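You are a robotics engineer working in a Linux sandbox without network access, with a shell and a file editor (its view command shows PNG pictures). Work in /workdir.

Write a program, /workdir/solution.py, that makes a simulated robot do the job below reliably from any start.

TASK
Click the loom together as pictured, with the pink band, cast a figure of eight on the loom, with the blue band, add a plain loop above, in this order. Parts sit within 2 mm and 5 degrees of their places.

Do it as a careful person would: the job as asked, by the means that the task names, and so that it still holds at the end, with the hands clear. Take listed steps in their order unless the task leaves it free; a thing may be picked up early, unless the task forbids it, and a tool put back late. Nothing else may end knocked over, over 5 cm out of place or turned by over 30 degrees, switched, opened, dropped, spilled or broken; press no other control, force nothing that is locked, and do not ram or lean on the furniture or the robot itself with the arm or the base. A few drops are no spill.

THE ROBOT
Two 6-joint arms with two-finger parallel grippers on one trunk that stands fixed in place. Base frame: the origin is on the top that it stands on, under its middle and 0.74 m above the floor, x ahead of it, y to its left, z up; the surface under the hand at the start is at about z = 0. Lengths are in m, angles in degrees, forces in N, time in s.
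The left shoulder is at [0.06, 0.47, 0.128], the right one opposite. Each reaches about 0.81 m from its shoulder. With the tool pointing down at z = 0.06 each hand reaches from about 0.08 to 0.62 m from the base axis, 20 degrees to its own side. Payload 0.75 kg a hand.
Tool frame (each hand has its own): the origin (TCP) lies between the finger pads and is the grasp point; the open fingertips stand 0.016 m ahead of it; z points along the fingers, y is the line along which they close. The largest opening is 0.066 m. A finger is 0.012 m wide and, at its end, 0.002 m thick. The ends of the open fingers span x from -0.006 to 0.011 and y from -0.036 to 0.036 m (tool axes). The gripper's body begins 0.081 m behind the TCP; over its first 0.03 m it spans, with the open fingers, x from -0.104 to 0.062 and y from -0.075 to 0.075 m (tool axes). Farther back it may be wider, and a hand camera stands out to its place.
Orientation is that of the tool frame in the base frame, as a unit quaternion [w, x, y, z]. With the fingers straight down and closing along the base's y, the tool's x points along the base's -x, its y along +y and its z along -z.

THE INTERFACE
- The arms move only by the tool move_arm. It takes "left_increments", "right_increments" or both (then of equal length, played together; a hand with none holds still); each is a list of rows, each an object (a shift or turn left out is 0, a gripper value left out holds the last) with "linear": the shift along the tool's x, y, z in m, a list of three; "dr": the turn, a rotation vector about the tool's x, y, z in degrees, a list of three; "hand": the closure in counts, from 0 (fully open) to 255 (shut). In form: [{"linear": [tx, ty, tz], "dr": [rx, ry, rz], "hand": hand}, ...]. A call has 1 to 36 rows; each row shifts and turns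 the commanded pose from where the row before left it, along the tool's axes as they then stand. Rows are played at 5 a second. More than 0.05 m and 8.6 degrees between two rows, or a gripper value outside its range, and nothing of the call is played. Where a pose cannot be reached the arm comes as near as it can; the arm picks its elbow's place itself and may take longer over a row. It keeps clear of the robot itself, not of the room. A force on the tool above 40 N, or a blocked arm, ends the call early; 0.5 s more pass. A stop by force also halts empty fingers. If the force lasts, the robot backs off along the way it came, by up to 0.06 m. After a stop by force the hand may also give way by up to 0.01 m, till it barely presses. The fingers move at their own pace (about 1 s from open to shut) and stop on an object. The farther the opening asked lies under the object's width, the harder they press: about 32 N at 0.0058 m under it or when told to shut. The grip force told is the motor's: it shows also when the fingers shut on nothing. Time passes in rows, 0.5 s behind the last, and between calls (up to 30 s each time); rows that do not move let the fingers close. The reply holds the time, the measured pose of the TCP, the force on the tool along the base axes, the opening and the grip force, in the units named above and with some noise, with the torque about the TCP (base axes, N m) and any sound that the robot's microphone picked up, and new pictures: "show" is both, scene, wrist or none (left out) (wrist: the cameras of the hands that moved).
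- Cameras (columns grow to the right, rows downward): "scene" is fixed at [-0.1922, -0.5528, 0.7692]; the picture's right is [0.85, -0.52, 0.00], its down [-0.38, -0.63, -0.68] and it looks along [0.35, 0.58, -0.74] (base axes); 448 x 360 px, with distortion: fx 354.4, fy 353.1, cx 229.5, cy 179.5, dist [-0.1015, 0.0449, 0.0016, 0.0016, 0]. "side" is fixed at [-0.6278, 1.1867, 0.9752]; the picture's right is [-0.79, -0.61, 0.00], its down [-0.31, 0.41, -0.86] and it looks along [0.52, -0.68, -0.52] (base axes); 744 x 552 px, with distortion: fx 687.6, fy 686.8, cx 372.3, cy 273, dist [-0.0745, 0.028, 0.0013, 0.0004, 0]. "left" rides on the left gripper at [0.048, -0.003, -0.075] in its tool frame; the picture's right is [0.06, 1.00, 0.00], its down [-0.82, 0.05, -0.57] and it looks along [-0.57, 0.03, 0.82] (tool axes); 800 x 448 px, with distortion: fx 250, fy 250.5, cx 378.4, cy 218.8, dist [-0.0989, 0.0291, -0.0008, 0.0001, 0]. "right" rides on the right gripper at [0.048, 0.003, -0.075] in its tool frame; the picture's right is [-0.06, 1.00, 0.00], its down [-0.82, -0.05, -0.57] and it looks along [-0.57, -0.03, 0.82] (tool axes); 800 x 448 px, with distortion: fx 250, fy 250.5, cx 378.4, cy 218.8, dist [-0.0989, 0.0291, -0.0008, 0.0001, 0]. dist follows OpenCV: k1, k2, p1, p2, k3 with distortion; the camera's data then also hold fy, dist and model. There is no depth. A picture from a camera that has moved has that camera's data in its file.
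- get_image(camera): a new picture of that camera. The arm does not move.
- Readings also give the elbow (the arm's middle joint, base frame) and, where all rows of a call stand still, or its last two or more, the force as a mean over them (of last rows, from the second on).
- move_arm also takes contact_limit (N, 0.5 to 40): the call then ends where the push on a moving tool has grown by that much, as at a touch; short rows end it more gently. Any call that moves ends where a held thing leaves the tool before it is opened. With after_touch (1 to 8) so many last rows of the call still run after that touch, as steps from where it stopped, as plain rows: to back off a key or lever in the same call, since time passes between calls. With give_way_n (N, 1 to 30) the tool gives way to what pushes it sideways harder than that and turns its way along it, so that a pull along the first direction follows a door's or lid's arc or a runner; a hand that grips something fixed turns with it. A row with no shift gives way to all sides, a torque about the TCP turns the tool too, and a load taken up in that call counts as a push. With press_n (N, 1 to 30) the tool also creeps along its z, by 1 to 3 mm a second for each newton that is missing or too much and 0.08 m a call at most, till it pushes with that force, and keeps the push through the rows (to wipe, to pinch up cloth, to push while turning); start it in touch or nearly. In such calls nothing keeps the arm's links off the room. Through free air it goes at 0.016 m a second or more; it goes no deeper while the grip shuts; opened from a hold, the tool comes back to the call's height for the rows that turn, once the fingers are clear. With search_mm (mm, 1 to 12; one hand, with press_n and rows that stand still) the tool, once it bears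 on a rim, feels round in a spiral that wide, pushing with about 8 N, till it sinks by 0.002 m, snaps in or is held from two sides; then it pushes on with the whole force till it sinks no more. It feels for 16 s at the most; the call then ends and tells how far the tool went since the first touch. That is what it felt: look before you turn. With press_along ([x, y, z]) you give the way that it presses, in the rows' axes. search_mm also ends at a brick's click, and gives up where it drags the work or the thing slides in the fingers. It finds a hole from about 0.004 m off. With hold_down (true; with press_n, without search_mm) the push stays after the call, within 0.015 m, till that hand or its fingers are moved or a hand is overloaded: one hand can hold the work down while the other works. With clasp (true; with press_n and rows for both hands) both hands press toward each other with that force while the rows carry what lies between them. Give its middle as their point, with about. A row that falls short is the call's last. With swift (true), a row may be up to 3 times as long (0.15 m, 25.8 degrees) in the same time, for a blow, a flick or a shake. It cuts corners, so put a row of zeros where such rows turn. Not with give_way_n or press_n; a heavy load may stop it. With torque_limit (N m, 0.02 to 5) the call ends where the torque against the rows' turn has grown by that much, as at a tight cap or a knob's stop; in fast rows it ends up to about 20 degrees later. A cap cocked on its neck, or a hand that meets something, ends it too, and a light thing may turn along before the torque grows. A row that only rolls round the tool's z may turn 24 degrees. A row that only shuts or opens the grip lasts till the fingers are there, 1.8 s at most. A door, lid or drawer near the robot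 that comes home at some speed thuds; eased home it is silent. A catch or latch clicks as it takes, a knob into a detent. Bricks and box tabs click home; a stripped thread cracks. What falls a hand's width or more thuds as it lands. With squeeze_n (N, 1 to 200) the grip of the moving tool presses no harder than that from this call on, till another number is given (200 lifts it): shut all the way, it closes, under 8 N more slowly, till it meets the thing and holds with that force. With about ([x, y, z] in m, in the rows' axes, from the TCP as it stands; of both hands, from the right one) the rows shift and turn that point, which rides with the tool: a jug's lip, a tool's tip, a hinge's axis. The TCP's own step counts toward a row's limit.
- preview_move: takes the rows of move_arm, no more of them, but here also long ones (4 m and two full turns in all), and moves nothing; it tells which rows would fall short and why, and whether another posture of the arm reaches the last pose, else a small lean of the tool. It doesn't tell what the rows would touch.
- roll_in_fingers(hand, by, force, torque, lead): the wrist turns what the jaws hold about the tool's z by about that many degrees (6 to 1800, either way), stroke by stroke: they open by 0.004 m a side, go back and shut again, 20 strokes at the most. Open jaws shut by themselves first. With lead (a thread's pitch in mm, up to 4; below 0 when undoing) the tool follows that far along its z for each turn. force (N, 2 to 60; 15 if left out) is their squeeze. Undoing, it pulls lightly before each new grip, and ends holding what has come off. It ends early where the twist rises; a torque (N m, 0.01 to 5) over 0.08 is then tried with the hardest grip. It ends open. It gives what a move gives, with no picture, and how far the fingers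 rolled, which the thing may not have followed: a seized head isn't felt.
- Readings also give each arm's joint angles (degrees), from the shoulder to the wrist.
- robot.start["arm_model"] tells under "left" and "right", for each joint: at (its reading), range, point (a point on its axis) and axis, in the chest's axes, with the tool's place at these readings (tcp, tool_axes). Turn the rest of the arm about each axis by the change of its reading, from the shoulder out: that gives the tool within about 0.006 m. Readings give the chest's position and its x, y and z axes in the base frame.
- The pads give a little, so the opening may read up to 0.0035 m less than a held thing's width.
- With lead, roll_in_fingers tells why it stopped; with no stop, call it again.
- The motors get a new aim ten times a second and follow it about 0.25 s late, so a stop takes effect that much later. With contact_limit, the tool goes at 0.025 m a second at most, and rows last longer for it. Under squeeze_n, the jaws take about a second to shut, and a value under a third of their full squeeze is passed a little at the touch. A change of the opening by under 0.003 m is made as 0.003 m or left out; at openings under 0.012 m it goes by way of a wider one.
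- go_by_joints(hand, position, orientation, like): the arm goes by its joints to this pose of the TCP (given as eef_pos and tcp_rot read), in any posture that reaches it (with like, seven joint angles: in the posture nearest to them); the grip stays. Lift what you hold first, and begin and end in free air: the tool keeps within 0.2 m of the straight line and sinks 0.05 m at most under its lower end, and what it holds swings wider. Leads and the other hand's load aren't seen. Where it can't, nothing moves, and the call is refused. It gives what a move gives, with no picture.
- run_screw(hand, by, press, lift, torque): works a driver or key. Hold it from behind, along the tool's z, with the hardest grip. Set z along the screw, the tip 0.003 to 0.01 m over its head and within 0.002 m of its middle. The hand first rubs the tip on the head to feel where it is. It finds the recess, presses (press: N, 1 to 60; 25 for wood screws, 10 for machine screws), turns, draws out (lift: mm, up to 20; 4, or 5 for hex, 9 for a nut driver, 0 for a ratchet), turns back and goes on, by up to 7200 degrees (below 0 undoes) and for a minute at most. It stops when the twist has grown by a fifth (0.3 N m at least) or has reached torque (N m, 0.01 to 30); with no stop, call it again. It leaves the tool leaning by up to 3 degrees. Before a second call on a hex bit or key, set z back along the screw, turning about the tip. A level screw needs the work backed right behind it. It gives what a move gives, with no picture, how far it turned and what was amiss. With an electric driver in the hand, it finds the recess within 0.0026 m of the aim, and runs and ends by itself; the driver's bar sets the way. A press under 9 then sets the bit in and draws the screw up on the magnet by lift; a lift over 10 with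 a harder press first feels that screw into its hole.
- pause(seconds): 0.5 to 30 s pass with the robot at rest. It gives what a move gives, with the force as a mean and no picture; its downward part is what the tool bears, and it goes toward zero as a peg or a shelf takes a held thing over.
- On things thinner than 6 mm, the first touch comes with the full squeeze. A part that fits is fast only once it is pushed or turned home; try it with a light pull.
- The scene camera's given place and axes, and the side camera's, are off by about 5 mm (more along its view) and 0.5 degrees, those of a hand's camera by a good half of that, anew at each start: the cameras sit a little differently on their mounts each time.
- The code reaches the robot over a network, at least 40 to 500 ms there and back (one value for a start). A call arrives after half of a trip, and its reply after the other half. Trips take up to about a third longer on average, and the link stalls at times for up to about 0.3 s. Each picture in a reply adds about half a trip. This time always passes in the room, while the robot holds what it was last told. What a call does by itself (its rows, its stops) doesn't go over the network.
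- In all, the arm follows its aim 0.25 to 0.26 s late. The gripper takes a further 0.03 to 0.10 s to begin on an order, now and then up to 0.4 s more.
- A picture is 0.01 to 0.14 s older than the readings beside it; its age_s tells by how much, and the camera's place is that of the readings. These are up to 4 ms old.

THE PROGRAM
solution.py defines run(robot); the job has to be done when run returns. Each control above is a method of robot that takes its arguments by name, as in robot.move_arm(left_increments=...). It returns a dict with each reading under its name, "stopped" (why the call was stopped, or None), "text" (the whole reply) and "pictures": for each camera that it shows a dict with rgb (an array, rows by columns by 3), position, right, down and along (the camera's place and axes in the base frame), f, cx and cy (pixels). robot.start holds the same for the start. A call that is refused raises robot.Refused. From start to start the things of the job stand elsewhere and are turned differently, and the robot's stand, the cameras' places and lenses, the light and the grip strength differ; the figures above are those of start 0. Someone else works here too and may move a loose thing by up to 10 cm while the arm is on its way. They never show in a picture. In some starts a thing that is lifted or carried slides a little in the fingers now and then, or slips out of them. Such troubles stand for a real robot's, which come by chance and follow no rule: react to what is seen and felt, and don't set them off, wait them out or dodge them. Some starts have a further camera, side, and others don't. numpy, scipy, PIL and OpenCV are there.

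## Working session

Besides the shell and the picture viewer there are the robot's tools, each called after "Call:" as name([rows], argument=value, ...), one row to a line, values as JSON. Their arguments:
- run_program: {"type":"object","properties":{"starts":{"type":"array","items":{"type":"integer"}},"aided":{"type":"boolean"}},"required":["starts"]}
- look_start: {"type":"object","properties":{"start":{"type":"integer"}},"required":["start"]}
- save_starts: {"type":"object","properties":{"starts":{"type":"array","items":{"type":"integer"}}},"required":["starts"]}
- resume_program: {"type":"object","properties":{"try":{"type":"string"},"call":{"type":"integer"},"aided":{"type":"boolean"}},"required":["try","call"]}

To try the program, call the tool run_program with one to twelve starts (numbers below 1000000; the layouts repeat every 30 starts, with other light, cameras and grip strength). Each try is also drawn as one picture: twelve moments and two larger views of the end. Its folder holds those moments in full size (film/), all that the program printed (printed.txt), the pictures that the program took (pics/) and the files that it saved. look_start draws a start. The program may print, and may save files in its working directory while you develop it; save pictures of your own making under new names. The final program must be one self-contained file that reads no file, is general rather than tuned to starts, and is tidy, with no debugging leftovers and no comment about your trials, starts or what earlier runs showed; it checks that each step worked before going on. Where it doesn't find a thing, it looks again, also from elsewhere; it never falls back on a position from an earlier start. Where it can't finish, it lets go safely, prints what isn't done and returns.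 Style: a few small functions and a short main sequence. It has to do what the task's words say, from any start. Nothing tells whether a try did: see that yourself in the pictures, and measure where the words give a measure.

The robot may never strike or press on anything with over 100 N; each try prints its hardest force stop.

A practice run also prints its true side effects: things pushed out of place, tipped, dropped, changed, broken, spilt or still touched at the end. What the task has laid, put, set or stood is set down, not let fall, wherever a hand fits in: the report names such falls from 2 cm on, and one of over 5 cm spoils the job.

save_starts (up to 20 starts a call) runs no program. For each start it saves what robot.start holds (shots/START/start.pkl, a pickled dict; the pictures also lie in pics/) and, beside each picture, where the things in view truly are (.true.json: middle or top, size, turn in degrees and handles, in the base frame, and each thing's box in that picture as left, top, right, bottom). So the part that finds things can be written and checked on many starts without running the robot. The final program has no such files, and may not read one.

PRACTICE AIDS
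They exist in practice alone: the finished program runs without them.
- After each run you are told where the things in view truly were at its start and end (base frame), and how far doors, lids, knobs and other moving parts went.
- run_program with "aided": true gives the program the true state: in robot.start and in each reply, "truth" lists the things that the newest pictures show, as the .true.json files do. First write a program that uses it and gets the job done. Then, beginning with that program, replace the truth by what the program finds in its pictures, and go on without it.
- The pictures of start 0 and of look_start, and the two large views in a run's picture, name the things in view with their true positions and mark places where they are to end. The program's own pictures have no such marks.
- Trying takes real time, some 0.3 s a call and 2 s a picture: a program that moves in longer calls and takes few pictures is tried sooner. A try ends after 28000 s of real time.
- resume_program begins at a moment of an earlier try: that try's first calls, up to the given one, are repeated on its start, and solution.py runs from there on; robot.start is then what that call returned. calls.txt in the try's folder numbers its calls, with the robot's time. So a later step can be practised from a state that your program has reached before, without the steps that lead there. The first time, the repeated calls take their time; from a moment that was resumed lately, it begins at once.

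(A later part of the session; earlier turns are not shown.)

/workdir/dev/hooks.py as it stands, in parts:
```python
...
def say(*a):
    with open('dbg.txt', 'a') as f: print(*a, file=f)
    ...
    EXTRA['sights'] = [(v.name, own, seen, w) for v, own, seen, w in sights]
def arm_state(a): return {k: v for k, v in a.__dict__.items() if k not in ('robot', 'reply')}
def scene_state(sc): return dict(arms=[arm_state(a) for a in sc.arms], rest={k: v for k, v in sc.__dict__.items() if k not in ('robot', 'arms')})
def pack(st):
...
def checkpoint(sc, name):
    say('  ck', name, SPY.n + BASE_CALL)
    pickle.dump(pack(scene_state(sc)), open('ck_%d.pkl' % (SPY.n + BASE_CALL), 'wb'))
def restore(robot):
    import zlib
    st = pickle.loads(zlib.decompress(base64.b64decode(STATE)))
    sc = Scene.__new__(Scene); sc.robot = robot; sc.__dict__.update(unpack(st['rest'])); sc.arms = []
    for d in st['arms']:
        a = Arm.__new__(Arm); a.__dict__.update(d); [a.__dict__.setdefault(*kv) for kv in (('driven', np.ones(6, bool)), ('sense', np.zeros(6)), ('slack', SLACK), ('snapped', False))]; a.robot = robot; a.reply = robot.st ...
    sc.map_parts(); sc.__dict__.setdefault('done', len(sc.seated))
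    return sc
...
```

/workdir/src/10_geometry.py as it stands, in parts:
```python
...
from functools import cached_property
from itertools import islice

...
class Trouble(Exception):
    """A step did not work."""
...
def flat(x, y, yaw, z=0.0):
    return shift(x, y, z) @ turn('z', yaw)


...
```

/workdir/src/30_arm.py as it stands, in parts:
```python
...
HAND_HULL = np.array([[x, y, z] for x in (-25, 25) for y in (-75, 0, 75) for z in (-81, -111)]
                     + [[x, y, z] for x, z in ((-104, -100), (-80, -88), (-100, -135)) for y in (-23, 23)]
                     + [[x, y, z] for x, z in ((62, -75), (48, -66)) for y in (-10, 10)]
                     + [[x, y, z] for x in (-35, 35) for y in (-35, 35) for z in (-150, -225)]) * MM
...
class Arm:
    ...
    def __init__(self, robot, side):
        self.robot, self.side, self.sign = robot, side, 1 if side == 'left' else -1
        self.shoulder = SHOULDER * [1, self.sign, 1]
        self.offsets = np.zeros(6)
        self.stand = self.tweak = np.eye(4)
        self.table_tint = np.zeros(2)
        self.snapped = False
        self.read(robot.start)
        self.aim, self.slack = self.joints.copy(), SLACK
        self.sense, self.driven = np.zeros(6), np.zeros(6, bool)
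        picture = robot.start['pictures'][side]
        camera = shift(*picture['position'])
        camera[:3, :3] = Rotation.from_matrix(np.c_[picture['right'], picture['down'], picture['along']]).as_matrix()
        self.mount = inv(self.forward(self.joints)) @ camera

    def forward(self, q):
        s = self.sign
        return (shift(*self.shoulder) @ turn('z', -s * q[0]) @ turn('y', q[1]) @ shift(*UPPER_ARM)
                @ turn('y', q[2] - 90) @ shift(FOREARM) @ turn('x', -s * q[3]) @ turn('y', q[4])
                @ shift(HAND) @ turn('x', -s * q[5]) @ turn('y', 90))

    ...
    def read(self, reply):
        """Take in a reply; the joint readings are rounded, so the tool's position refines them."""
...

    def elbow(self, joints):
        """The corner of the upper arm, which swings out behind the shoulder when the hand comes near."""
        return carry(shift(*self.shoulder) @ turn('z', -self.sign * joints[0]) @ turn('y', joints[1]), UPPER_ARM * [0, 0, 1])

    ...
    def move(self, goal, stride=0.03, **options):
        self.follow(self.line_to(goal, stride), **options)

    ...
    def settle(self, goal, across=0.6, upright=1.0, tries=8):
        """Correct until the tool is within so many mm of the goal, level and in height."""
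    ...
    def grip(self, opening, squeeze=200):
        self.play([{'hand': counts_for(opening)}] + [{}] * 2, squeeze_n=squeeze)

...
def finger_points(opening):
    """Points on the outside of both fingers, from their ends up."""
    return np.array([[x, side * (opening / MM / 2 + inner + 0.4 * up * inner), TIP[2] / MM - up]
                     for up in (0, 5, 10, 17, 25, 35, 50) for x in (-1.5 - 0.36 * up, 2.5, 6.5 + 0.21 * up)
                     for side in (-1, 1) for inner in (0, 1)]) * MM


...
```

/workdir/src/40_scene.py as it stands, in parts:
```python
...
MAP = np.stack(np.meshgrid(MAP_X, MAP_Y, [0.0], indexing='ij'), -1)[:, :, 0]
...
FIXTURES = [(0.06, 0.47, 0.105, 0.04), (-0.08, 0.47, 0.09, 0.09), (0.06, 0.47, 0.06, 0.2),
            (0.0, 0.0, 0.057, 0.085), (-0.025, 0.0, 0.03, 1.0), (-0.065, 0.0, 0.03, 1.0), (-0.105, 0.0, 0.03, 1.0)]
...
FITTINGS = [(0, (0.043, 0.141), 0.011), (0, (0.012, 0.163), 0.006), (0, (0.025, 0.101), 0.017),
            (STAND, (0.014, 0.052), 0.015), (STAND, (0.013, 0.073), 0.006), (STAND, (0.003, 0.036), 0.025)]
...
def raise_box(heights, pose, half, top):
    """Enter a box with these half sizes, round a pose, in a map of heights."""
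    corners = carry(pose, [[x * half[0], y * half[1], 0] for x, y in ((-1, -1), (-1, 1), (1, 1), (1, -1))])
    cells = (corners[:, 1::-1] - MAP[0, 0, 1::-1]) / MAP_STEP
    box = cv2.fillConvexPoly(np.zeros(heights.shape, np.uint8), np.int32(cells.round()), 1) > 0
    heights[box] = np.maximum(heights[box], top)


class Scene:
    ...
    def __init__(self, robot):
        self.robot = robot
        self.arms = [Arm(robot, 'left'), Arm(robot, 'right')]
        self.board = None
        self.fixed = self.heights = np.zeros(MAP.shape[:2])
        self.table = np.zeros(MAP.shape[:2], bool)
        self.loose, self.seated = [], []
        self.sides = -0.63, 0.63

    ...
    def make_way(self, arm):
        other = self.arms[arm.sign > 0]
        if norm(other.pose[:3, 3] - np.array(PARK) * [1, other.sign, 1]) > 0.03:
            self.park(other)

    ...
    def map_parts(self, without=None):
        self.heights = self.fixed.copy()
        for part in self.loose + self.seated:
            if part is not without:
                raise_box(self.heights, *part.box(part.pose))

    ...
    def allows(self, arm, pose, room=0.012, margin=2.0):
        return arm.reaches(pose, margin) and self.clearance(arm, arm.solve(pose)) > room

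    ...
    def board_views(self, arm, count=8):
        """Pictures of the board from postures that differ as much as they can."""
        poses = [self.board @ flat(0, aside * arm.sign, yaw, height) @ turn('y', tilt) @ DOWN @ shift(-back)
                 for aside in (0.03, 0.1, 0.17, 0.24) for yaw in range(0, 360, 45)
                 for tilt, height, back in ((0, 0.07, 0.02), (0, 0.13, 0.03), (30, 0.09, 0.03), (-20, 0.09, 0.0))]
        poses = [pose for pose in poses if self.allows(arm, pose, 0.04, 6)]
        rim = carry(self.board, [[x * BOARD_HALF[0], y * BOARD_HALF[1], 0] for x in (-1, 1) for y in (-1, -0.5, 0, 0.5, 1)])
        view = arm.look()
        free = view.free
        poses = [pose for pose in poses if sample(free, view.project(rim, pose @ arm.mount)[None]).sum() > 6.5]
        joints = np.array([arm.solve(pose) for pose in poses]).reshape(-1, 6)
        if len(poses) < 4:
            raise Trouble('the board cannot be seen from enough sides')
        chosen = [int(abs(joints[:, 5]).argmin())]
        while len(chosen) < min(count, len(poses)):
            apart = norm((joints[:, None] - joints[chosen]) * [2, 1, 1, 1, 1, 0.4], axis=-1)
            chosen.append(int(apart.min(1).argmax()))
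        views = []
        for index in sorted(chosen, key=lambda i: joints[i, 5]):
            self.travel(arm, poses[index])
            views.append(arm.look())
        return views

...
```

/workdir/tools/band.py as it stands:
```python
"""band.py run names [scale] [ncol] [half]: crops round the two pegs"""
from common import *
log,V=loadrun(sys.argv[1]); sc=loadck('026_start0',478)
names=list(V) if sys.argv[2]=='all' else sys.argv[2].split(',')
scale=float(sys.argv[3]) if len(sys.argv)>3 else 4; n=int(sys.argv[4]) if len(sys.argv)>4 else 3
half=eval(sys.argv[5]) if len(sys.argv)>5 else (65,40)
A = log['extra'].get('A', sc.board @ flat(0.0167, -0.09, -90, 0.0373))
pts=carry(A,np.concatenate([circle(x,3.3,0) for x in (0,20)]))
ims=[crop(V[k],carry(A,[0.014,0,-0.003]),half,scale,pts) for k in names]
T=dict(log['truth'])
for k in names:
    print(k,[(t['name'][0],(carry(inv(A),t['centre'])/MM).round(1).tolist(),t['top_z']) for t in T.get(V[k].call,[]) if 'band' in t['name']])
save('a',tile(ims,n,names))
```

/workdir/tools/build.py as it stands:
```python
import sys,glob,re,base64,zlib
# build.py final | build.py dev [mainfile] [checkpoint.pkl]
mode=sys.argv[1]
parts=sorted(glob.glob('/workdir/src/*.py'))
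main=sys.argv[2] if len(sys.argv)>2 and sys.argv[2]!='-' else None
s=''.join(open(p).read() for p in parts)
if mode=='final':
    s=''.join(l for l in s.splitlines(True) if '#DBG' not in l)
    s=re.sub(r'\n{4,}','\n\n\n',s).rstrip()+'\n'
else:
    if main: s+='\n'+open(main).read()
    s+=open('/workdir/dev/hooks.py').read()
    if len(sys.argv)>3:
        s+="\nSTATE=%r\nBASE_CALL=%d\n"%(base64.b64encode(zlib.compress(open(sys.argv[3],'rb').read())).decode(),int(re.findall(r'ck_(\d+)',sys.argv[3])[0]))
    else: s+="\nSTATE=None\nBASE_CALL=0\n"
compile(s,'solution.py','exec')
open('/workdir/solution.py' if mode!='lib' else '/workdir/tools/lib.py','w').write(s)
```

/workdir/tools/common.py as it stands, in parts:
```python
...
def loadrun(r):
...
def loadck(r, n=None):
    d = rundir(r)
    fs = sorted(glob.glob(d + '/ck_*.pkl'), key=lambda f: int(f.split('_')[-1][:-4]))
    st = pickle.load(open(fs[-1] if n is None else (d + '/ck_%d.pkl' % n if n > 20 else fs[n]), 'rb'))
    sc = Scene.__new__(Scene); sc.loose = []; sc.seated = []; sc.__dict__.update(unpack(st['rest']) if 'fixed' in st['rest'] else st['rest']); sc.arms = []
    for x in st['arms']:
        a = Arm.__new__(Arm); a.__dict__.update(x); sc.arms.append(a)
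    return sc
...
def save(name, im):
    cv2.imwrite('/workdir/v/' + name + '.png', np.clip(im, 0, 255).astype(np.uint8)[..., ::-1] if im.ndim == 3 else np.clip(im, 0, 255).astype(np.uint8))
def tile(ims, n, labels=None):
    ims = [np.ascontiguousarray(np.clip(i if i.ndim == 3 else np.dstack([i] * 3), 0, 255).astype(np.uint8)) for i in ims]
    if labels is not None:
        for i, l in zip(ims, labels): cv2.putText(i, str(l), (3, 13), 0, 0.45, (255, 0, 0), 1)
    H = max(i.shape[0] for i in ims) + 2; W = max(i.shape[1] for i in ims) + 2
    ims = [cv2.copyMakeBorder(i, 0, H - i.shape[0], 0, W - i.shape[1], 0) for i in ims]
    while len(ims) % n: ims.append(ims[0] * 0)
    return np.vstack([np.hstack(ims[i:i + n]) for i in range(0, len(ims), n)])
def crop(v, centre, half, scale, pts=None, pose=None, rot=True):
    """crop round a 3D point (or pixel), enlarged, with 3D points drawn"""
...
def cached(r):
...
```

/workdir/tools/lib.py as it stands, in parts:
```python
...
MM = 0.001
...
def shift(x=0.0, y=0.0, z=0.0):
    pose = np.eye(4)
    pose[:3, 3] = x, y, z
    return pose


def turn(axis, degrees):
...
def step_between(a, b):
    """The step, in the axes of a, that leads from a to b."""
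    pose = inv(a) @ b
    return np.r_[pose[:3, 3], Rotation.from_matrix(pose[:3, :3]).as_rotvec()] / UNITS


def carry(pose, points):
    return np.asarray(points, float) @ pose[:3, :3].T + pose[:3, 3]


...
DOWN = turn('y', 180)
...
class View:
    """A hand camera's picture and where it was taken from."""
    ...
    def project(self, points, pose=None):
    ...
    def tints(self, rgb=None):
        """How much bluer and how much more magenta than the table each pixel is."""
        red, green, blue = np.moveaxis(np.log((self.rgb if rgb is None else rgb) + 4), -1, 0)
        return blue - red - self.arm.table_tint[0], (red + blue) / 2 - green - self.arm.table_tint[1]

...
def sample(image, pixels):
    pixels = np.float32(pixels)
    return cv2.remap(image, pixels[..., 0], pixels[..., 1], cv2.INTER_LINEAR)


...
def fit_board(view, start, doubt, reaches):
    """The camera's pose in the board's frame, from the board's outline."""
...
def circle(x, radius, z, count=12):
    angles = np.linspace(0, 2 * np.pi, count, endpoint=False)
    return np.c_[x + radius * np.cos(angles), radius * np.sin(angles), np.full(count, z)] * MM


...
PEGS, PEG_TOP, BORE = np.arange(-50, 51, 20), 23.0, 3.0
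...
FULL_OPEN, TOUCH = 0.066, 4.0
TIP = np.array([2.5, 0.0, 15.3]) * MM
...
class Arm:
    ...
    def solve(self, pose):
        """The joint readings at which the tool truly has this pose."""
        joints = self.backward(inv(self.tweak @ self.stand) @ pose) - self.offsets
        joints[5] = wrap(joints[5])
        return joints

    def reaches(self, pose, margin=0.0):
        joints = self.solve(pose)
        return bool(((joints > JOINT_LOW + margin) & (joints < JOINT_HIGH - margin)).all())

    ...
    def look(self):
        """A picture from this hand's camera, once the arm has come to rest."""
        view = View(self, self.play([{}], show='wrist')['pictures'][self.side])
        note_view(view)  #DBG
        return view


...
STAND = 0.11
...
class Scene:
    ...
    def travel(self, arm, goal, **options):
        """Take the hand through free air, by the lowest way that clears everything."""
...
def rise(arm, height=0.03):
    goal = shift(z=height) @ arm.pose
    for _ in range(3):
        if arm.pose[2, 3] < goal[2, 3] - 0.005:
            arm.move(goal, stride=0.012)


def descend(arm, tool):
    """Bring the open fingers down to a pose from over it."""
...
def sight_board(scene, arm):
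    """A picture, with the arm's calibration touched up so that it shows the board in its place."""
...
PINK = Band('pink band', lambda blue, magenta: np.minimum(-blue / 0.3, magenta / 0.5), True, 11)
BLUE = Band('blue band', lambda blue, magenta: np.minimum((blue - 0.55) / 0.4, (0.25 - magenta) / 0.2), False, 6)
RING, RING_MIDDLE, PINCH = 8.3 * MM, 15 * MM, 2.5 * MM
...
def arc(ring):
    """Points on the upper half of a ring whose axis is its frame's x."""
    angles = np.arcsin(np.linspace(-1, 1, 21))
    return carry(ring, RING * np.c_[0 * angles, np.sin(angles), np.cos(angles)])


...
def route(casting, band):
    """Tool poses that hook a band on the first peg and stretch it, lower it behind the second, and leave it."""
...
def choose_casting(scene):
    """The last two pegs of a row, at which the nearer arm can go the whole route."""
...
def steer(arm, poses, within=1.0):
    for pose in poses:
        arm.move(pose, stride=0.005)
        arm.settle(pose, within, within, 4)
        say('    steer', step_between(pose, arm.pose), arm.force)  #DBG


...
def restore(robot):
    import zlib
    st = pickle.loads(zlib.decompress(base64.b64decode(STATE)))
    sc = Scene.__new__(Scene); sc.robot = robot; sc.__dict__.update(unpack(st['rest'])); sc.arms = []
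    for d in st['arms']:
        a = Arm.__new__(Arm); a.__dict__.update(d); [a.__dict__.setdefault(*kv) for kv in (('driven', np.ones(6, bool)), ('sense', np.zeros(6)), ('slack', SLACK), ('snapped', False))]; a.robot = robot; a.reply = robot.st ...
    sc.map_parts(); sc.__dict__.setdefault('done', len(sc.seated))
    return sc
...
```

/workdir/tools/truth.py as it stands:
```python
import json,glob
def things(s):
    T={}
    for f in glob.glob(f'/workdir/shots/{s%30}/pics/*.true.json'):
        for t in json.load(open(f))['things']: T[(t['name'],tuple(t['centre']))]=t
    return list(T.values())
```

View /workdir/v/a.png

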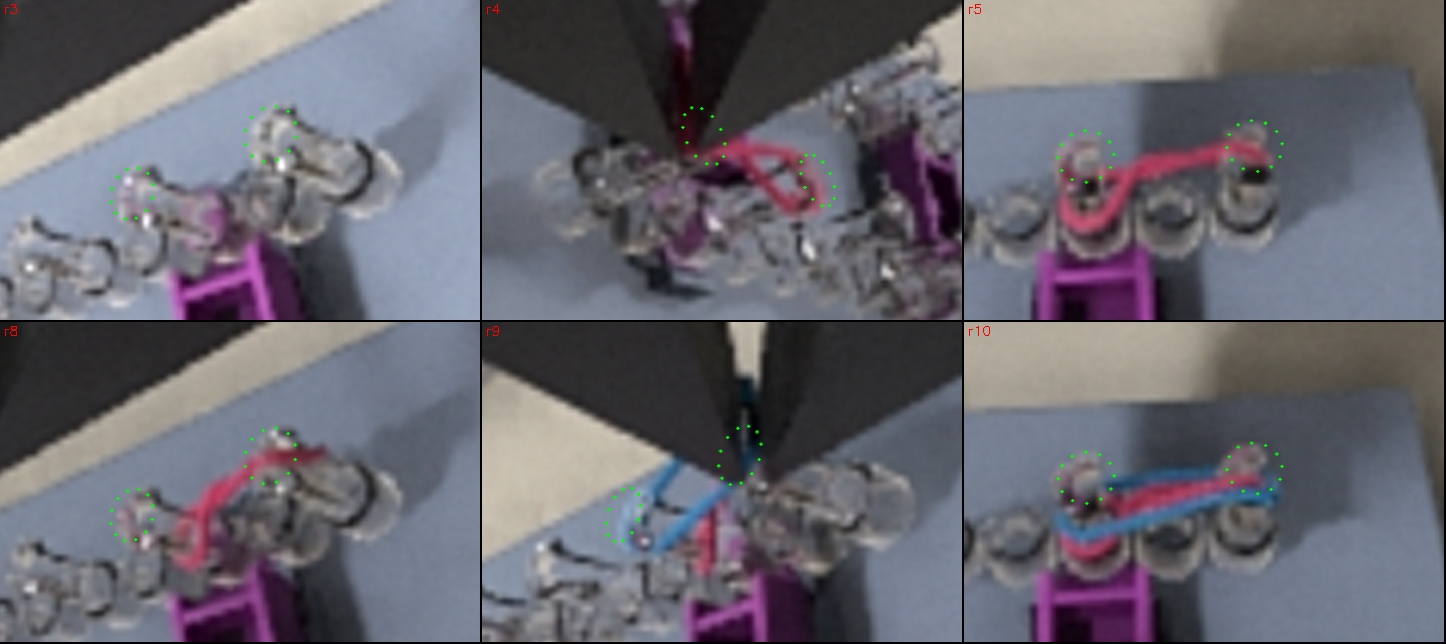

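```bash
cd /workdir && cat > dev/m13.py <<'E'
OWN_RESTORE = True
def run(robot):
    sc = restore(robot); c = choose_casting(sc); arm = c.arm; other = sc.arms[arm.sign > 0]; EXTRA['A'] = c.pegs
    def hand(x, y, z, spin): return c.pegs @ shift(x * MM, y * MM, z * MM) @ turn('y', 45) @ turn('z', 90 + spin) @ DOWN @ shift(*-TIP)
    # observer: looks along the row from the first peg's side
    for yaw, tilt in ((180, 20), (180, 30), (0, -40), (0, -50)):
        p = c.pegs @ shift(-0.035, 0, 0.05) @ turn('z', yaw) @ turn('y', tilt) @ DOWN
        print(yaw, tilt, other.reaches(p, 3), other.solve(p))
        if other.reaches(p, 3): break
    sc.travel(other, p, opening=FULL_OPEN); sight_board(sc, other)
    hooking, lowering, leaving = route(c, PINK)
    steer(arm, hooking[1:]); sight_board(sc, arm); other.look()
    s = c.spin + c.twist
    for y in (0, 1.2, -1.2, 2.4, -2.4):
        steer(arm, [hand(27, y, 4, s)], 0.5)
        steer(arm, [hand(27, y, -3, s)], 0.7); other.look()
        steer(arm, [hand(27, y, -10, s)], 1.0); other.look(); arm.look()
        print(y, carry(inv(c.pegs) @ arm.pose, TIP) / MM)
        steer(arm, [hand(28, y, 9, s)], 2.0)
E
python3 tools/build.py dev dev/m13.py runs/033_start0/ck_496.pkl
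```

```text
(no output)
```

Call:
resume_program(try="033_start0", call=496)

```text
start 0: the program ran to its end; ended at 842 s after 69 calls; force stops 0; side effects: none; picture: runs/034_start0/film.png
truly, at the start (base frame, m): cross piece middle [0.259, -0.112, 0.005], turned -147.0 degrees; cross piece middle [0.063, -0.325, 0.005], turned 63.0 degrees; cross piece middle [0.353, -0.039, 0.005], turned -43.0 degrees; cross piece middle [0.254, -0.192, 0.005], turned 102.0 degrees; peg bar middle [0.09, 0.2, 0.004], turned 172.0 degrees; peg bar middle [0.325, 0.124, 0.004], turned -117.0 degrees; peg bar middle [0.196, 0.273, 0.004], turned -77.0 degrees; peg bar middle [0.254, 0.211, 0.004], turned 84.0 degrees; loom board middle [0.185, -0.03, 0.009], turned -90.0 degrees; cast-on chart middle [0.449, -0.25, 0.089], turned -90.0 degrees; leaflet middle [0.505, 0.191, 0.133], turned -93.0 degrees
truly, at the end (base frame, m): cross piece middle [0.185, 0.06, 0.019], turned 90.0 degrees; cross piece middle [0.185, -0.12, 0.019], turned -90.0 degrees; cross piece middle [0.185, -0.06, 0.019], turned -90.0 degrees; cross piece middle [0.185, 0.0, 0.019], turned -90.0 degrees; peg bar middle [0.202, 0.03, 0.026], turned -90.0 degrees; peg bar middle [0.168, 0.03, 0.026], turned -90.0 degrees; peg bar middle [0.202, -0.09, 0.026], turned -90.0 degrees; peg bar middle [0.168, -0.09, 0.026], turned -90.0 degrees; pink band middle [0.197, -0.142, 0.048]; loom board middle [0.185, -0.03, 0.009], turned -90.0 degrees; blue band middle [0.295, -0.056, 0.015]; cast-on chart middle [0.449, -0.25, 0.089], turned -90.0 degrees; leaflet middle [0.505, 0.191, 0.133], turned -93.0 degrees
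180 20 True [ 72.41  32.4   71.2   10.63  56.8  160.99]
0 [ 27.38   0.47 -10.01]
1.2 [ 28.05   0.66 -10.78]
-1.2 [ 27.12  -1.4  -10.54]
2.4 [ 27.54   2.41 -10.4 ]
-2.4 [ 27.53  -2.55 -10.8 ]
cpu 1 calls 69 t 842
```

```bash
cd /workdir && grep tweak runs/034_start0/dbg.txt; cd tools; python3 band.py 034_start0 l2,l3,l4,r2,r1,l5,l6,r3,l1,l7,l8,r4,l1,l9,l10,r5,l1,l11,l12,r6 4 4 "(45,30)" >/dev/null
```

```text
  tweak 260 [ 0.46  0.14 -0.25]
  tweak 73 [1.63 0.   0.39]
```

View /workdir/v/a.png

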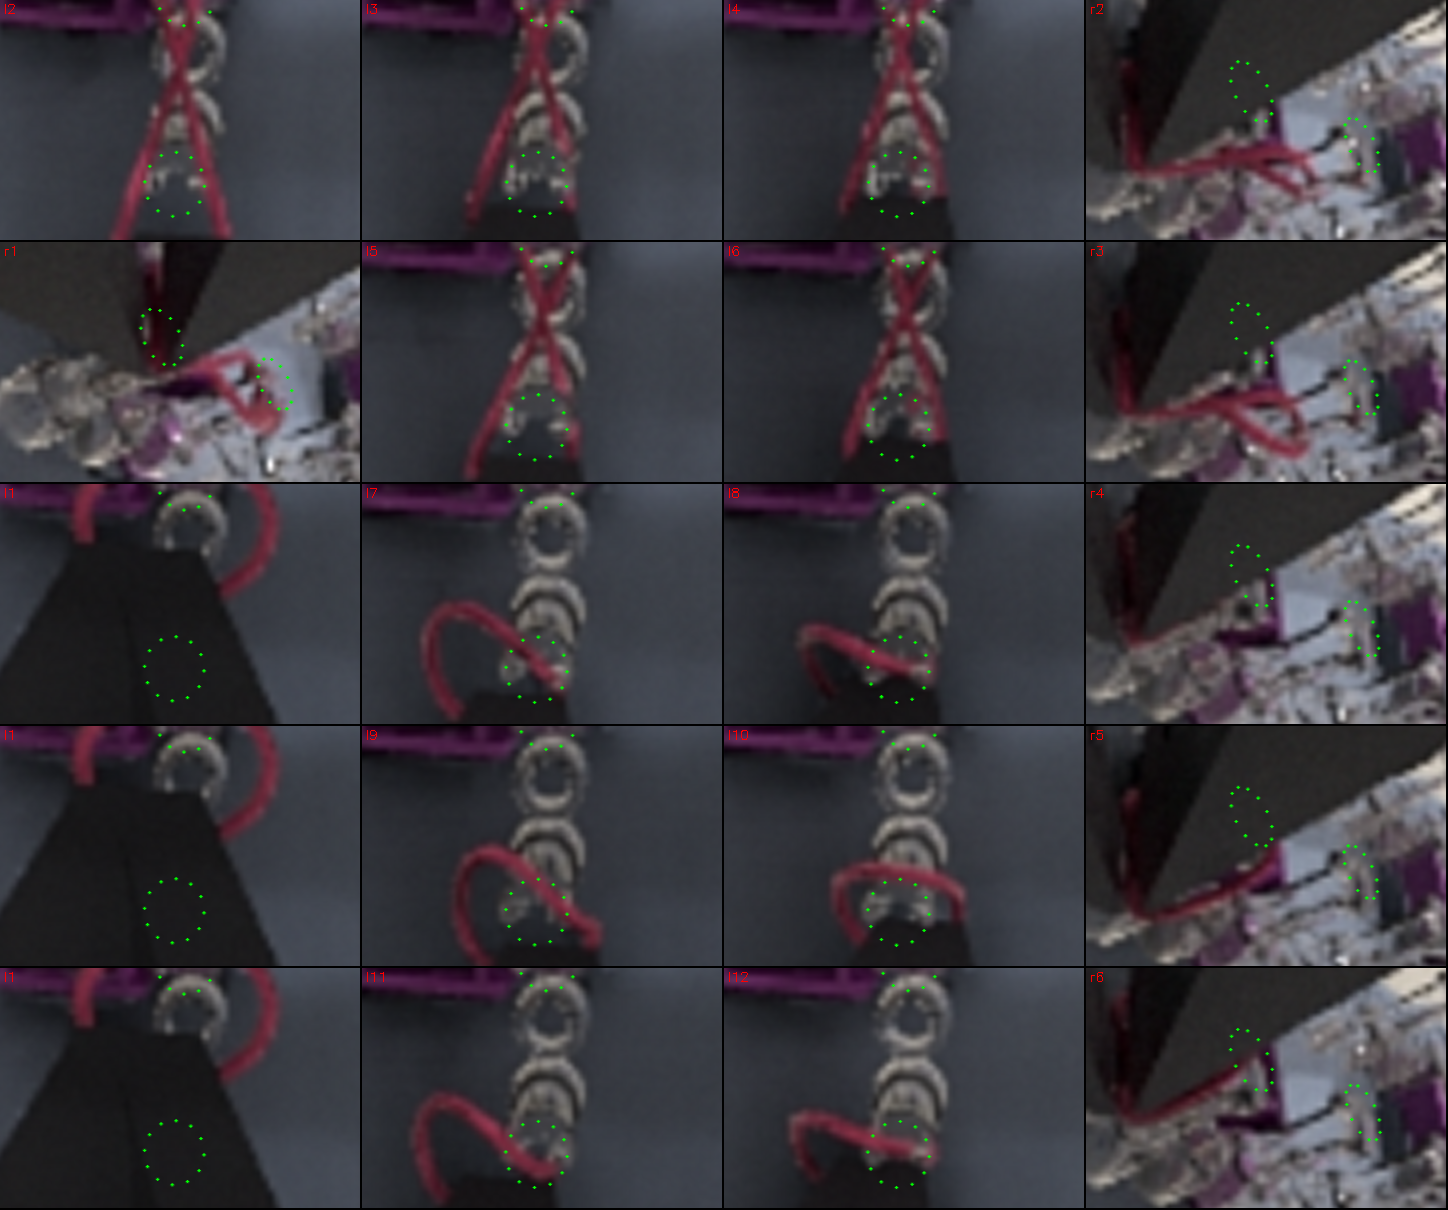

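```bash
cd /workdir/tools && cat > t47.py <<'E'
from common import *
import copy
log,V=loadrun('033_start0'); sc=loadck('033_start0',0); ims=[]
for k,band,y in (('r1',PINK,26),('r2',PINK,26),('r6',BLUE,-26),('r7',BLUE,-26)):
    v=V[k]; ring=sc.board@shift(STAND,y*MM,RING_MIDDLE)
    top=carry(sc.board@shift(STAND,0,0.015),[[x*MM,yy*MM,0] for x in(-13,13) for yy in range(-50,51,4)]+[[x*MM,yy*MM,0] for x in range(-13,14,2) for yy in (-50,50)])
    pts=np.r_[arc(ring@shift(0.002))[[0,10,20]],top]
    ims.append(crop(v,ring[:3,3],(42,75),4,pts))
    seen,_,count=fit_board(v,inv(sc.board)@v.pose,[1.0]*3+[0.1]*3,(8,4,3)); print(k,count,(sc.board@seen-v.pose)[:3,3]/MM, step_between(np.eye(4),v.arm.tweak))
save('a',tile(ims,4))
E
python3 t47.py; python3 - <<'E'
import sys; sys.path.insert(0,'/workdir/tools')
from truth import things
import numpy as np
for s in range(30):
    T=things(s); b=[t for t in T if t['name']=='loom board'][0]['centre']
    print(s,b[:2],[(t['name'][0],(np.round((np.array(t['centre'])-b)*1000)[:2]).tolist()) for t in T if 'band' in t['name']],end=' | ' if s%2==0 else '\n')
E
```

```text
r1 44 [-0.29  0.    0.3 ] [0. 0. 0. 0. 0. 0.]
r2 38 [-0.26  0.    0.3 ] [0. 0. 0. 0. 0. 0.]
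r6 44 [-0.25  0.    0.24] [0. 0. 0. 0. 0. 0.]
r7 39 [-0.01  0.    0.02] [0. 0. 0. 0. 0. 0.]
0 [0.185, -0.03] [] | 1 [0.235, -0.13] []
2 [0.235, 0.02] [] | 3 [0.285, -0.13] []
4 [0.235, 0.02] [] | 5 [0.285, 0.02] []
6 [0.235, 0.02] [('b', [110.0, -26.0])] | 7 [0.285, -0.08] []
8 [0.185, -0.13] [('p', [110.0, 26.0]), ('b', [110.0, -26.0])] | 9 [0.285, 0.07] []
10 [0.285, 0.07] [] | 11 [0.185, -0.03] []
12 [0.285, -0.03] [] | 13 [0.285, 0.02] []
14 [0.235, -0.08] [] | 15 [0.185, 0.02] []
16 [0.285, -0.03] [] | 17 [0.135, -0.08] [('p', [110.0, 26.0]), ('b', [110.0, -26.0])]
18 [0.235, -0.08] [] | 19 [0.235, 0.02] []
20 [0.235, 0.07] [] | 21 [0.285, 0.07] []
22 [0.235, -0.03] [] | 23 [0.235, -0.08] []
24 [0.185, -0.08] [('p', [110.0, 26.0]), ('b', [110.0, -26.0])] | 25 [0.235, 0.02] []
26 [0.285, 0.07] [] | 27 [0.235, 0.02] []
28 [0.235, 0.02] [] | 29 [0.235, 0.02] []
```

View /workdir/v/a.png

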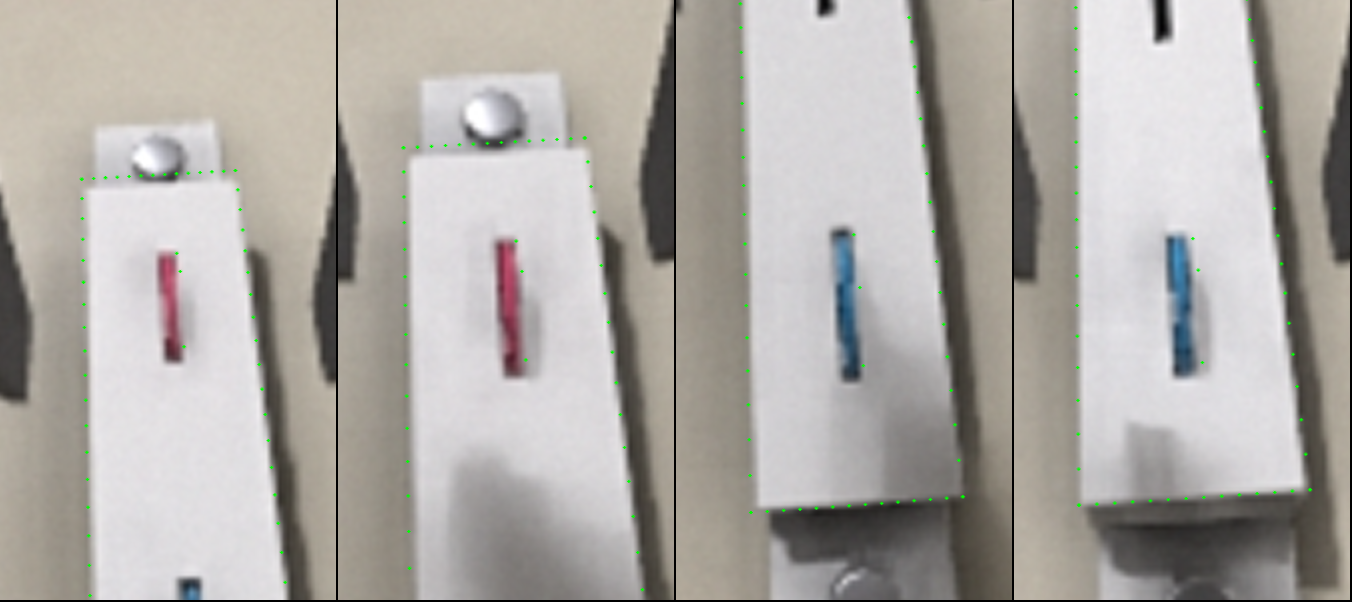

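```bash
cd /workdir && cat > src/60_bands.py <<'E'


# ---------------------------------------------------------------- the bands

# How a band shows in a picture's tints, whether it is crossed, and how far down the pegs it goes (mm).
Band = namedtuple('Band', 'name shade crossed depth')
PINK = Band('pink band', lambda blue, magenta: np.minimum(-blue / 0.3, magenta / 0.5), True, 11)
BLUE = Band('blue band', lambda blue, magenta: np.minimum((blue - 0.55) / 0.4, (0.25 - magenta) / 0.2), False, 6)
RING, RING_MIDDLE, PINCH = 8.3 * MM, 15 * MM, 2.5 * MM
SEAT, ROW = 13.6 * MM, 16.7 * MM


def band_colour(view, band, points):
    """How clearly a picture shows the band's colour at these rows of points (0 to 1)."""
    return sample(np.float32(np.clip(band.shade(*view.tints()), 0, 1)), view.project(points))


def pinch(scene, arm, ring):
    """A tool pose that takes the top of a standing ring, whose axis is its frame's x, by its faces."""
    for lean in (0, 15, -15, 30, -30):
        for yaw in (90, -90):
            pose = ring @ turn('x', lean) @ shift(z=RING - PINCH) @ turn('z', yaw) @ DOWN @ shift(*-TIP)
            if all(scene.allows(arm, shift(z=z) @ pose, margin=4) for z in (0, 0.05)) and arm.solve(pose)[2] > 35:
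                return pose
    raise Trouble('the band stand is out of reach')


def take_band(scene, arm, band):
    """Find a band in the stand by its colour, pinch its top and lift it out."""
    ring, outline = scene.board @ shift(STAND, 0, RING_MIDDLE), carry(turn('y', 90), circle(0, 9.3, 0, 40))
    for height, along in ((0.05, 45), (0.025, 5)):
        scene.travel(arm, shift(z=height) @ pinch(scene, arm, ring), opening=0.03)
        places = np.mgrid[-6:6.1:0.5, -along:along:0.5, :1].reshape(3, -1).T * MM
        scores = band_colour(arm.look(), band, carry(ring, places[:, None] + outline)).mean(1)
        if scores.max() < 0.15:
            raise Trouble('the %s is not in the stand' % band.name)
        ring = ring @ shift(*places[scores > 0.85 * scores.max()].mean(0))
        say('  ring', VIEWS[-1].name, round(scores.max(), 2), step_between(scene.board @ shift(STAND, 0, RING_MIDDLE), ring)[:2])  #DBG
    arm.grip(0.014)
    descend(arm, pinch(scene, arm, ring))
    arm.grip(0)
    rise(arm, 0.04)


class Casting:
    """The last two pegs of a row: one hand casts on them, leaning outward, while the other watches along the row.

    Places are in mm from the top of the inner peg: x toward the outer peg, y aside and z up.
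    """

    def __init__(self, scene, arm, row, spin, twist):
        self.scene, self.arm, self.watcher = scene, arm, scene.arms[arm.sign > 0]
        self.pegs = scene.board @ flat(row, 0.09 * arm.sign, 90 * arm.sign, SEAT + PEG_TOP * MM)
        self.spin, self.twist, self.aside = spin, twist, 0.0

    def tool(self, x, z, twisted):
        place = shift(x * MM, self.aside * MM, z * MM)
        return self.pegs @ place @ turn('y', 45) @ turn('z', 90 + self.spin + twisted * self.twist) @ DOWN @ shift(*-TIP)

    def is_possible(self):
        poses = [self.tool(*stop) for stop in ((3, 30, 0), (2, 4, 0), (12, 5, 0.33), (12, 5, 0.67), (27, -11, 1), (38, 20, 1))]
        return (all(self.scene.allows(self.arm, pose, margin=4) for pose in poses)
                and abs(np.diff([self.arm.solve(pose)[5] for pose in poses])).max() < 90 and self.viewpoint() is not None)

    def viewpoint(self):
        """A pose of the watching hand with its camera over the row, clear of the casting hand."""
        sights = carry(self.pegs, np.array([[x, y, 0] for x in (-10, 28) for y in (-10, 10)]) * MM)
        hull = np.r_[HAND_HULL, finger_points(FULL_OPEN)]
        for back, tilt, yaw in product((0.03, 0.045, 0.06), (20, 35, 50, 5), (180, 160, 200, 135, 225, 90, 270)):
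            place = shift(-back, 0, 0.11) @ turn('y', -tilt) @ turn('z', yaw) @ DOWN @ shift(*-self.watcher.mount[:3, 3])
            if (carry(place, hull)[:, 0].max() < -0.015 and self.scene.allows(self.watcher, self.pegs @ place, 0.02, 4)
                    and self.watcher.sees(self.pegs @ place, sights).all()):
                return self.pegs @ place
        return None

    def steer(self, stops, within=1.0):
        for stop in stops:
            self.arm.move(self.tool(*stop), stride=0.005)
            self.arm.settle(self.tool(*stop), within, max(within, 1.0), 4)
            say('    steer', stop, round(self.aside, 1), (inv(self.pegs) @ self.arm.pose - inv(self.pegs) @ self.tool(*stop))[:3, 3] / MM, self.arm.force)  #DBG

    def strands(self, view, band, x, z):
        """The middle and the width of the band where it passes a place along the row; no width if it does not."""
        points = np.moveaxis(np.mgrid[x - 0.5:x + 0.6:0.5, -15:15:0.2, z:z + 1][..., 0], 0, -1)
        colour = band_colour(view, band, carry(self.pegs, points * MM)).mean(0)
        asides = points[0, colour > max(0.2, 0.4 * colour.max()), 1]
        say('    strands', view.name, band.name, x, z, round(colour.max(), 2), asides[[0, -1]] if len(asides) else None)  #DBG
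        return ((asides[0] + asides[-1]) / 2, asides[-1] - asides[0]) if len(asides) else (0.0, 0.0)

    def is_on(self, view, band):
        """Whether the band's strands part round both pegs, and cross between them if they should."""
        (near, near_width), (_, waist), (far, far_width) = (self.strands(view, band, x, -band.depth * 0.8) for x in (3.5, 10, 16.5))
        return max(abs(near), abs(far)) < 1.3 and min(near_width, far_width) > 4.2 and (0 < waist < 4.2) == band.crossed

    def hook(self, band):
        """Hang the band on the inner peg, twist it if need be, and stretch it over the outer peg."""
        self.steer([(3, 14, 0)])
        middle, width = self.strands(sight_board(self.scene, self.watcher), band, -2, 9)
        if not width:
            raise Trouble('the %s was lost' % band.name)
        self.aside -= middle * (width > 10)
        self.steer([(2, 4, 0), (12, 4, 0)])
        self.aside = 0.0
        self.steer([(12, 5, share / 3) for share in (1, 2, 3) if band.crossed], 2.0)
        self.steer([(27, 4, band.crossed)])

    def lower(self, band):
        """Centre the stretched band and lower it behind the outer peg; tells whether it went round both."""
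        for _ in range(4):
            view = self.watcher.look()
            middle, width = self.strands(view, band, 20, 2)
            if not width or not self.strands(view, band, 3.5, -3)[1]:
                return False
            if abs(middle) > 0.7:
                self.aside -= middle * 27 / 20
            else:
                self.steer([(27, -3, band.crossed), (27, -band.depth, band.crossed)], 0.7)
                if self.is_on(self.watcher.look(), band):
                    return True
            self.steer([(27, 4, band.crossed)], 0.7)
        return False

    def lay(self, band):
        """Cast the band that the hand holds, and let go of it."""
        for attempt in range(4):
            self.scene.travel(self.arm, self.tool(3, 30, 0))
            if attempt == 0:
                sight_board(self.scene, self.arm)
                self.scene.travel(self.watcher, self.viewpoint(), opening=FULL_OPEN)
                checkpoint(self.scene, 'band in hand')  #DBG
            self.hook(band)
            if self.lower(band):
                self.arm.grip(0.004)
                low = -band.depth
                return self.steer([(31, low + 1, band.crossed), (38, low + 6, band.crossed), (38, 20, band.crossed)], 3.0)
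            self.steer([(27, 14, band.crossed), (15, 30, band.crossed)], 3.0)
        raise Trouble('the %s did not go round the pegs' % band.name)


def choose_casting(scene):
    arms = sorted(scene.arms, key=lambda arm: norm(arm.shoulder - scene.board[:3, 3]))
    turns = (0, 180), (15, 165), (-15, 180), (15, 150), (-30, 180), (30, 150)
    for arm, (spin, twist), row, sense in product(arms, turns, (ROW, -ROW), (1, -1)):
        casting = Casting(scene, arm, row, spin * sense, twist * sense)
        if casting.is_possible():
            return casting
    raise Trouble('no two pegs are within reach')


def cast(scene, band):
    """Take a band from the stand and lay it round the two pegs."""
    scene.map_parts()
    scene.casting = casting = scene.casting or choose_casting(scene)
    say(band.name, casting.arm.side, casting.spin, casting.twist, (inv(scene.board) @ casting.pegs)[:2, 3] / MM); EXTRA['A'] = casting.pegs  #DBG
    scene.make_way(casting.arm)
    take_band(scene, casting.arm, band)
    casting.lay(band)
    view = casting.watcher.look()
    if not all(casting.is_on(view, laid) for laid in {PINK, band}):
        raise Trouble('the %s does not lie as it should' % band.name)
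E
python3 - <<'E'
p='src/10_geometry.py'; s=open(p).read()
s=s.replace("from itertools import islice","from itertools import islice, product"); open(p,'w').write(s)
p='src/30_arm.py'; s=open(p).read()
s=s.replace("""        self.mount = inv(self.forward(self.joints)) @ camera
""","""        self.mount = inv(self.forward(self.joints)) @ camera
        self.open_view = View(self, picture)
        self.open_view.width = FULL_OPEN
""")
s=s.replace("    def elbow(self, joints):",'''    def sees(self, pose, points):
        """Which of these points the camera would see past the open fingers, with the tool at this pose."""
        return sample(self.open_view.free, self.open_view.project(points, pose @ self.mount)[None])[0] > 0.99

    def elbow(self, joints):''')
open(p,'w').write(s)
p='src/40_scene.py'; s=open(p).read()
s=s.replace("""        view = arm.look()
        free = view.free
        poses = [pose for pose in poses if sample(free, view.project(rim, pose @ arm.mount)[None]).sum() > 6.5]
""","""        poses = [pose for pose in poses if arm.sees(pose, rim).sum() > 6]
""")
s=s.replace("        self.board = None\n","        self.board = self.casting = None\n")
open(p,'w').write(s)
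p='dev/hooks.py'; s=open(p).read()
s=s.replace("if k not in ('robot', 'reply')}","if k not in ('robot', 'reply', 'open_view')}")
s=s.replace("if k not in ('robot', 'arms')})","if k not in ('robot', 'arms', 'casting')})")
s=s.replace("a.reply = robot.start; sc.arms.append(a)","a.reply = robot.start; sc.arms.append(a); a.open_view = View(a, robot.get_image(camera=a.side)['pictures'][a.side]); a.open_view.width = FULL_OPEN")
s=s.replace("    sc.map_parts(); sc.__dict__","    sc.casting = None; sc.map_parts(); sc.__dict__")
open(p,'w').write(s)
E
python3 tools/build.py lib; cat > tools/t48.py <<'E'
from common import *
log,V,sc,views=cached('013_start0'); sc=loadck('026_start0',478); sc.casting=None
for a in sc.arms:
    a.open_view=[v for v in views if v.arm.side==a.side][0]; a.tweak=np.eye(4)
for x in (0.135,0.185,0.235,0.285):
    o=''
    for y in (-0.13,-0.08,-0.03,0.02,0.07):
        sc.board=shift(x,y); sc.fixed=np.zeros_like(sc.fixed)
        for ahead,half,top in FITTINGS: raise_box(sc.fixed,sc.board@shift(ahead),half,top)
        for a,b,r,top in FIXTURES: sc.fixed[np.hypot(MAP[...,0]-a,abs(MAP[...,1])-b)<r]=top
        raise_box(sc.fixed,sc.board,(0.022,0.115),0.037); sc.heights=sc.fixed
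        try:
            c=choose_casting(sc); P=inv(c.pegs)@c.viewpoint(); cam=P@c.watcher.mount
            lean=[np.degrees(np.arccos(-pinch(sc,c.arm,sc.board@shift(STAND,s,RING_MIDDLE))[2,2])).round() for s in (0.026,-0.026)]
            o+=' | %s %d %d r%+.0f cam%.0f tilt%.0f J6 %.0f lean%s'%(c.arm.side[0],c.spin,c.twist,(c.pegs[0,3]-x)*1e3,cam[0,3]*1e3,np.degrees(np.arccos(-P[2,2])),c.watcher.solve(c.viewpoint())[5],int(max(lean)))
        except Trouble as t: o+=' | '+str(t)
    print(x,o)
E
cd tools; python3 t48.py
```

```text
0.135  | r 15 -180 r+17 cam-45 tilt35 J6 166 lean0 | r 0 -180 r+17 cam-45 tilt35 J6 162 lean0 | r 0 -180 r+17 cam-45 tilt35 J6 157 lean0 | l -15 -165 r+17 cam-45 tilt35 J6 155 lean0 | l -15 -165 r+17 cam-45 tilt35 J6 161 lean0
0.185  | r 0 -180 r+17 cam-45 tilt35 J6 159 lean0 | r 0 -180 r+17 cam-45 tilt35 J6 154 lean0 | r 0 -180 r+17 cam-45 tilt35 J6 147 lean0 | l -15 -165 r+17 cam-45 tilt35 J6 145 lean0 | l 0 -180 r+17 cam-45 tilt35 J6 152 lean0
0.235  | r 0 -180 r+17 cam-45 tilt35 J6 154 lean0 | r 0 -180 r+17 cam-45 tilt35 J6 147 lean0 | r 0 -180 r+17 cam-45 tilt35 J6 140 lean0 | l 0 -180 r+17 cam-45 tilt35 J6 138 lean0 | l 0 -180 r+17 cam-45 tilt35 J6 146 lean0
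0.285  | r 0 -180 r+17 cam-45 tilt35 J6 151 lean0 | r 0 -180 r+17 cam-45 tilt35 J6 143 lean0 | r 0 -180 r+17 cam-45 tilt35 J6 135 lean0 | l 0 -180 r-17 cam-45 tilt35 J6 136 lean0 | l 0 -180 r+17 cam-45 tilt35 J6 141 lean0
```

```bash
cd /workdir && python3 - <<'E'
p='src/60_bands.py'; s=open(p).read()
a=s.index("    def strands("); b=s.index("    def hook(")
s=s[:a]+'''    def strands(self, view, band, x, z):
        """The middle and the width of the band where it passes a place along the row; no width if it does not."""
        points = np.moveaxis(np.mgrid[x - 0.5:x + 0.6:0.5, -15:15:0.2, z:z + 0.5][..., 0], 0, -1)
        colour = band_colour(view, band, carry(self.pegs, points * MM)).mean(0)
        asides = points[0, colour > max(0.2, 0.4 * colour.max()), 1]
        if x in (-2, 3.5, 20): say('    strands', view.name, band.name, x, z, round(colour.max(), 2), asides[[0, -1]] if len(asides) else None)  #DBG
        return ((asides[0] + asides[-1]) / 2, asides[-1] - asides[0]) if len(asides) else (0.0, 0.0)

    def is_on(self, view, band):
        """Whether the band's strands part round both pegs, and cross between them if they should."""
        middles, widths = np.transpose([self.strands(view, band, x, -0.8 * band.depth) for x in range(2, 19, 2)])
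        say('    on', view.name, band.name, middles.round(1), widths.round(1))  #DBG
        parted = min(widths[:3].max(), widths[-3:].max()) > 4.8 and widths[2:-2].all() and np.median(abs(middles)) < 1.2
        return parted and (widths[2:-2].min() < 3.5 if band.crossed else np.median(widths) > 6)

'''+s[b:]
open(p,'w').write(s)
E
python3 tools/build.py dev - runs/026_start0/ck_478.pkl
```

```text
(no output)
```

Call:
resume_program(try="026_start0", call=478)

```text
start 0: the program ran to its end; ended at 868 s after 83 calls; force stops 0; side effects: none; picture: runs/035_start0/film.png
truly, at the start (base frame, m): cross piece middle [0.259, -0.112, 0.005], turned -147.0 degrees; cross piece middle [0.063, -0.325, 0.005], turned 63.0 degrees; cross piece middle [0.353, -0.039, 0.005], turned -43.0 degrees; cross piece middle [0.254, -0.192, 0.005], turned 102.0 degrees; peg bar middle [0.09, 0.2, 0.004], turned 172.0 degrees; peg bar middle [0.325, 0.124, 0.004], turned -117.0 degrees; peg bar middle [0.196, 0.273, 0.004], turned -77.0 degrees; peg bar middle [0.254, 0.211, 0.004], turned 84.0 degrees; loom board middle [0.185, -0.03, 0.009], turned -90.0 degrees; cast-on chart middle [0.449, -0.25, 0.089], turned -90.0 degrees; leaflet middle [0.505, 0.191, 0.133], turned -93.0 degrees
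truly, at the end (base frame, m): cross piece middle [0.185, 0.06, 0.019], turned 90.0 degrees; cross piece middle [0.185, -0.12, 0.019], turned -90.0 degrees; cross piece middle [0.185, -0.06, 0.019], turned -90.0 degrees; cross piece middle [0.185, 0.0, 0.019], turned -90.0 degrees; peg bar middle [0.202, 0.03, 0.026], turned -90.0 degrees; peg bar middle [0.168, 0.03, 0.026], turned -90.0 degrees; peg bar middle [0.202, -0.09, 0.026], turned -90.0 degrees; peg bar middle [0.168, -0.09, 0.026], turned -90.0 degrees; pink band middle [0.202, -0.131, 0.026]; loom board middle [0.185, -0.03, 0.009], turned -90.0 degrees; blue band middle [0.202, -0.13, 0.031]; cast-on chart middle [0.449, -0.25, 0.089], turned -90.0 degrees; notebook middle [0.485, -0.59, 0.007], turned -82.0 degrees; leaflet middle [0.505, 0.191, 0.133], turned -93.0 degrees
cpu 2 calls 83 t 868
```

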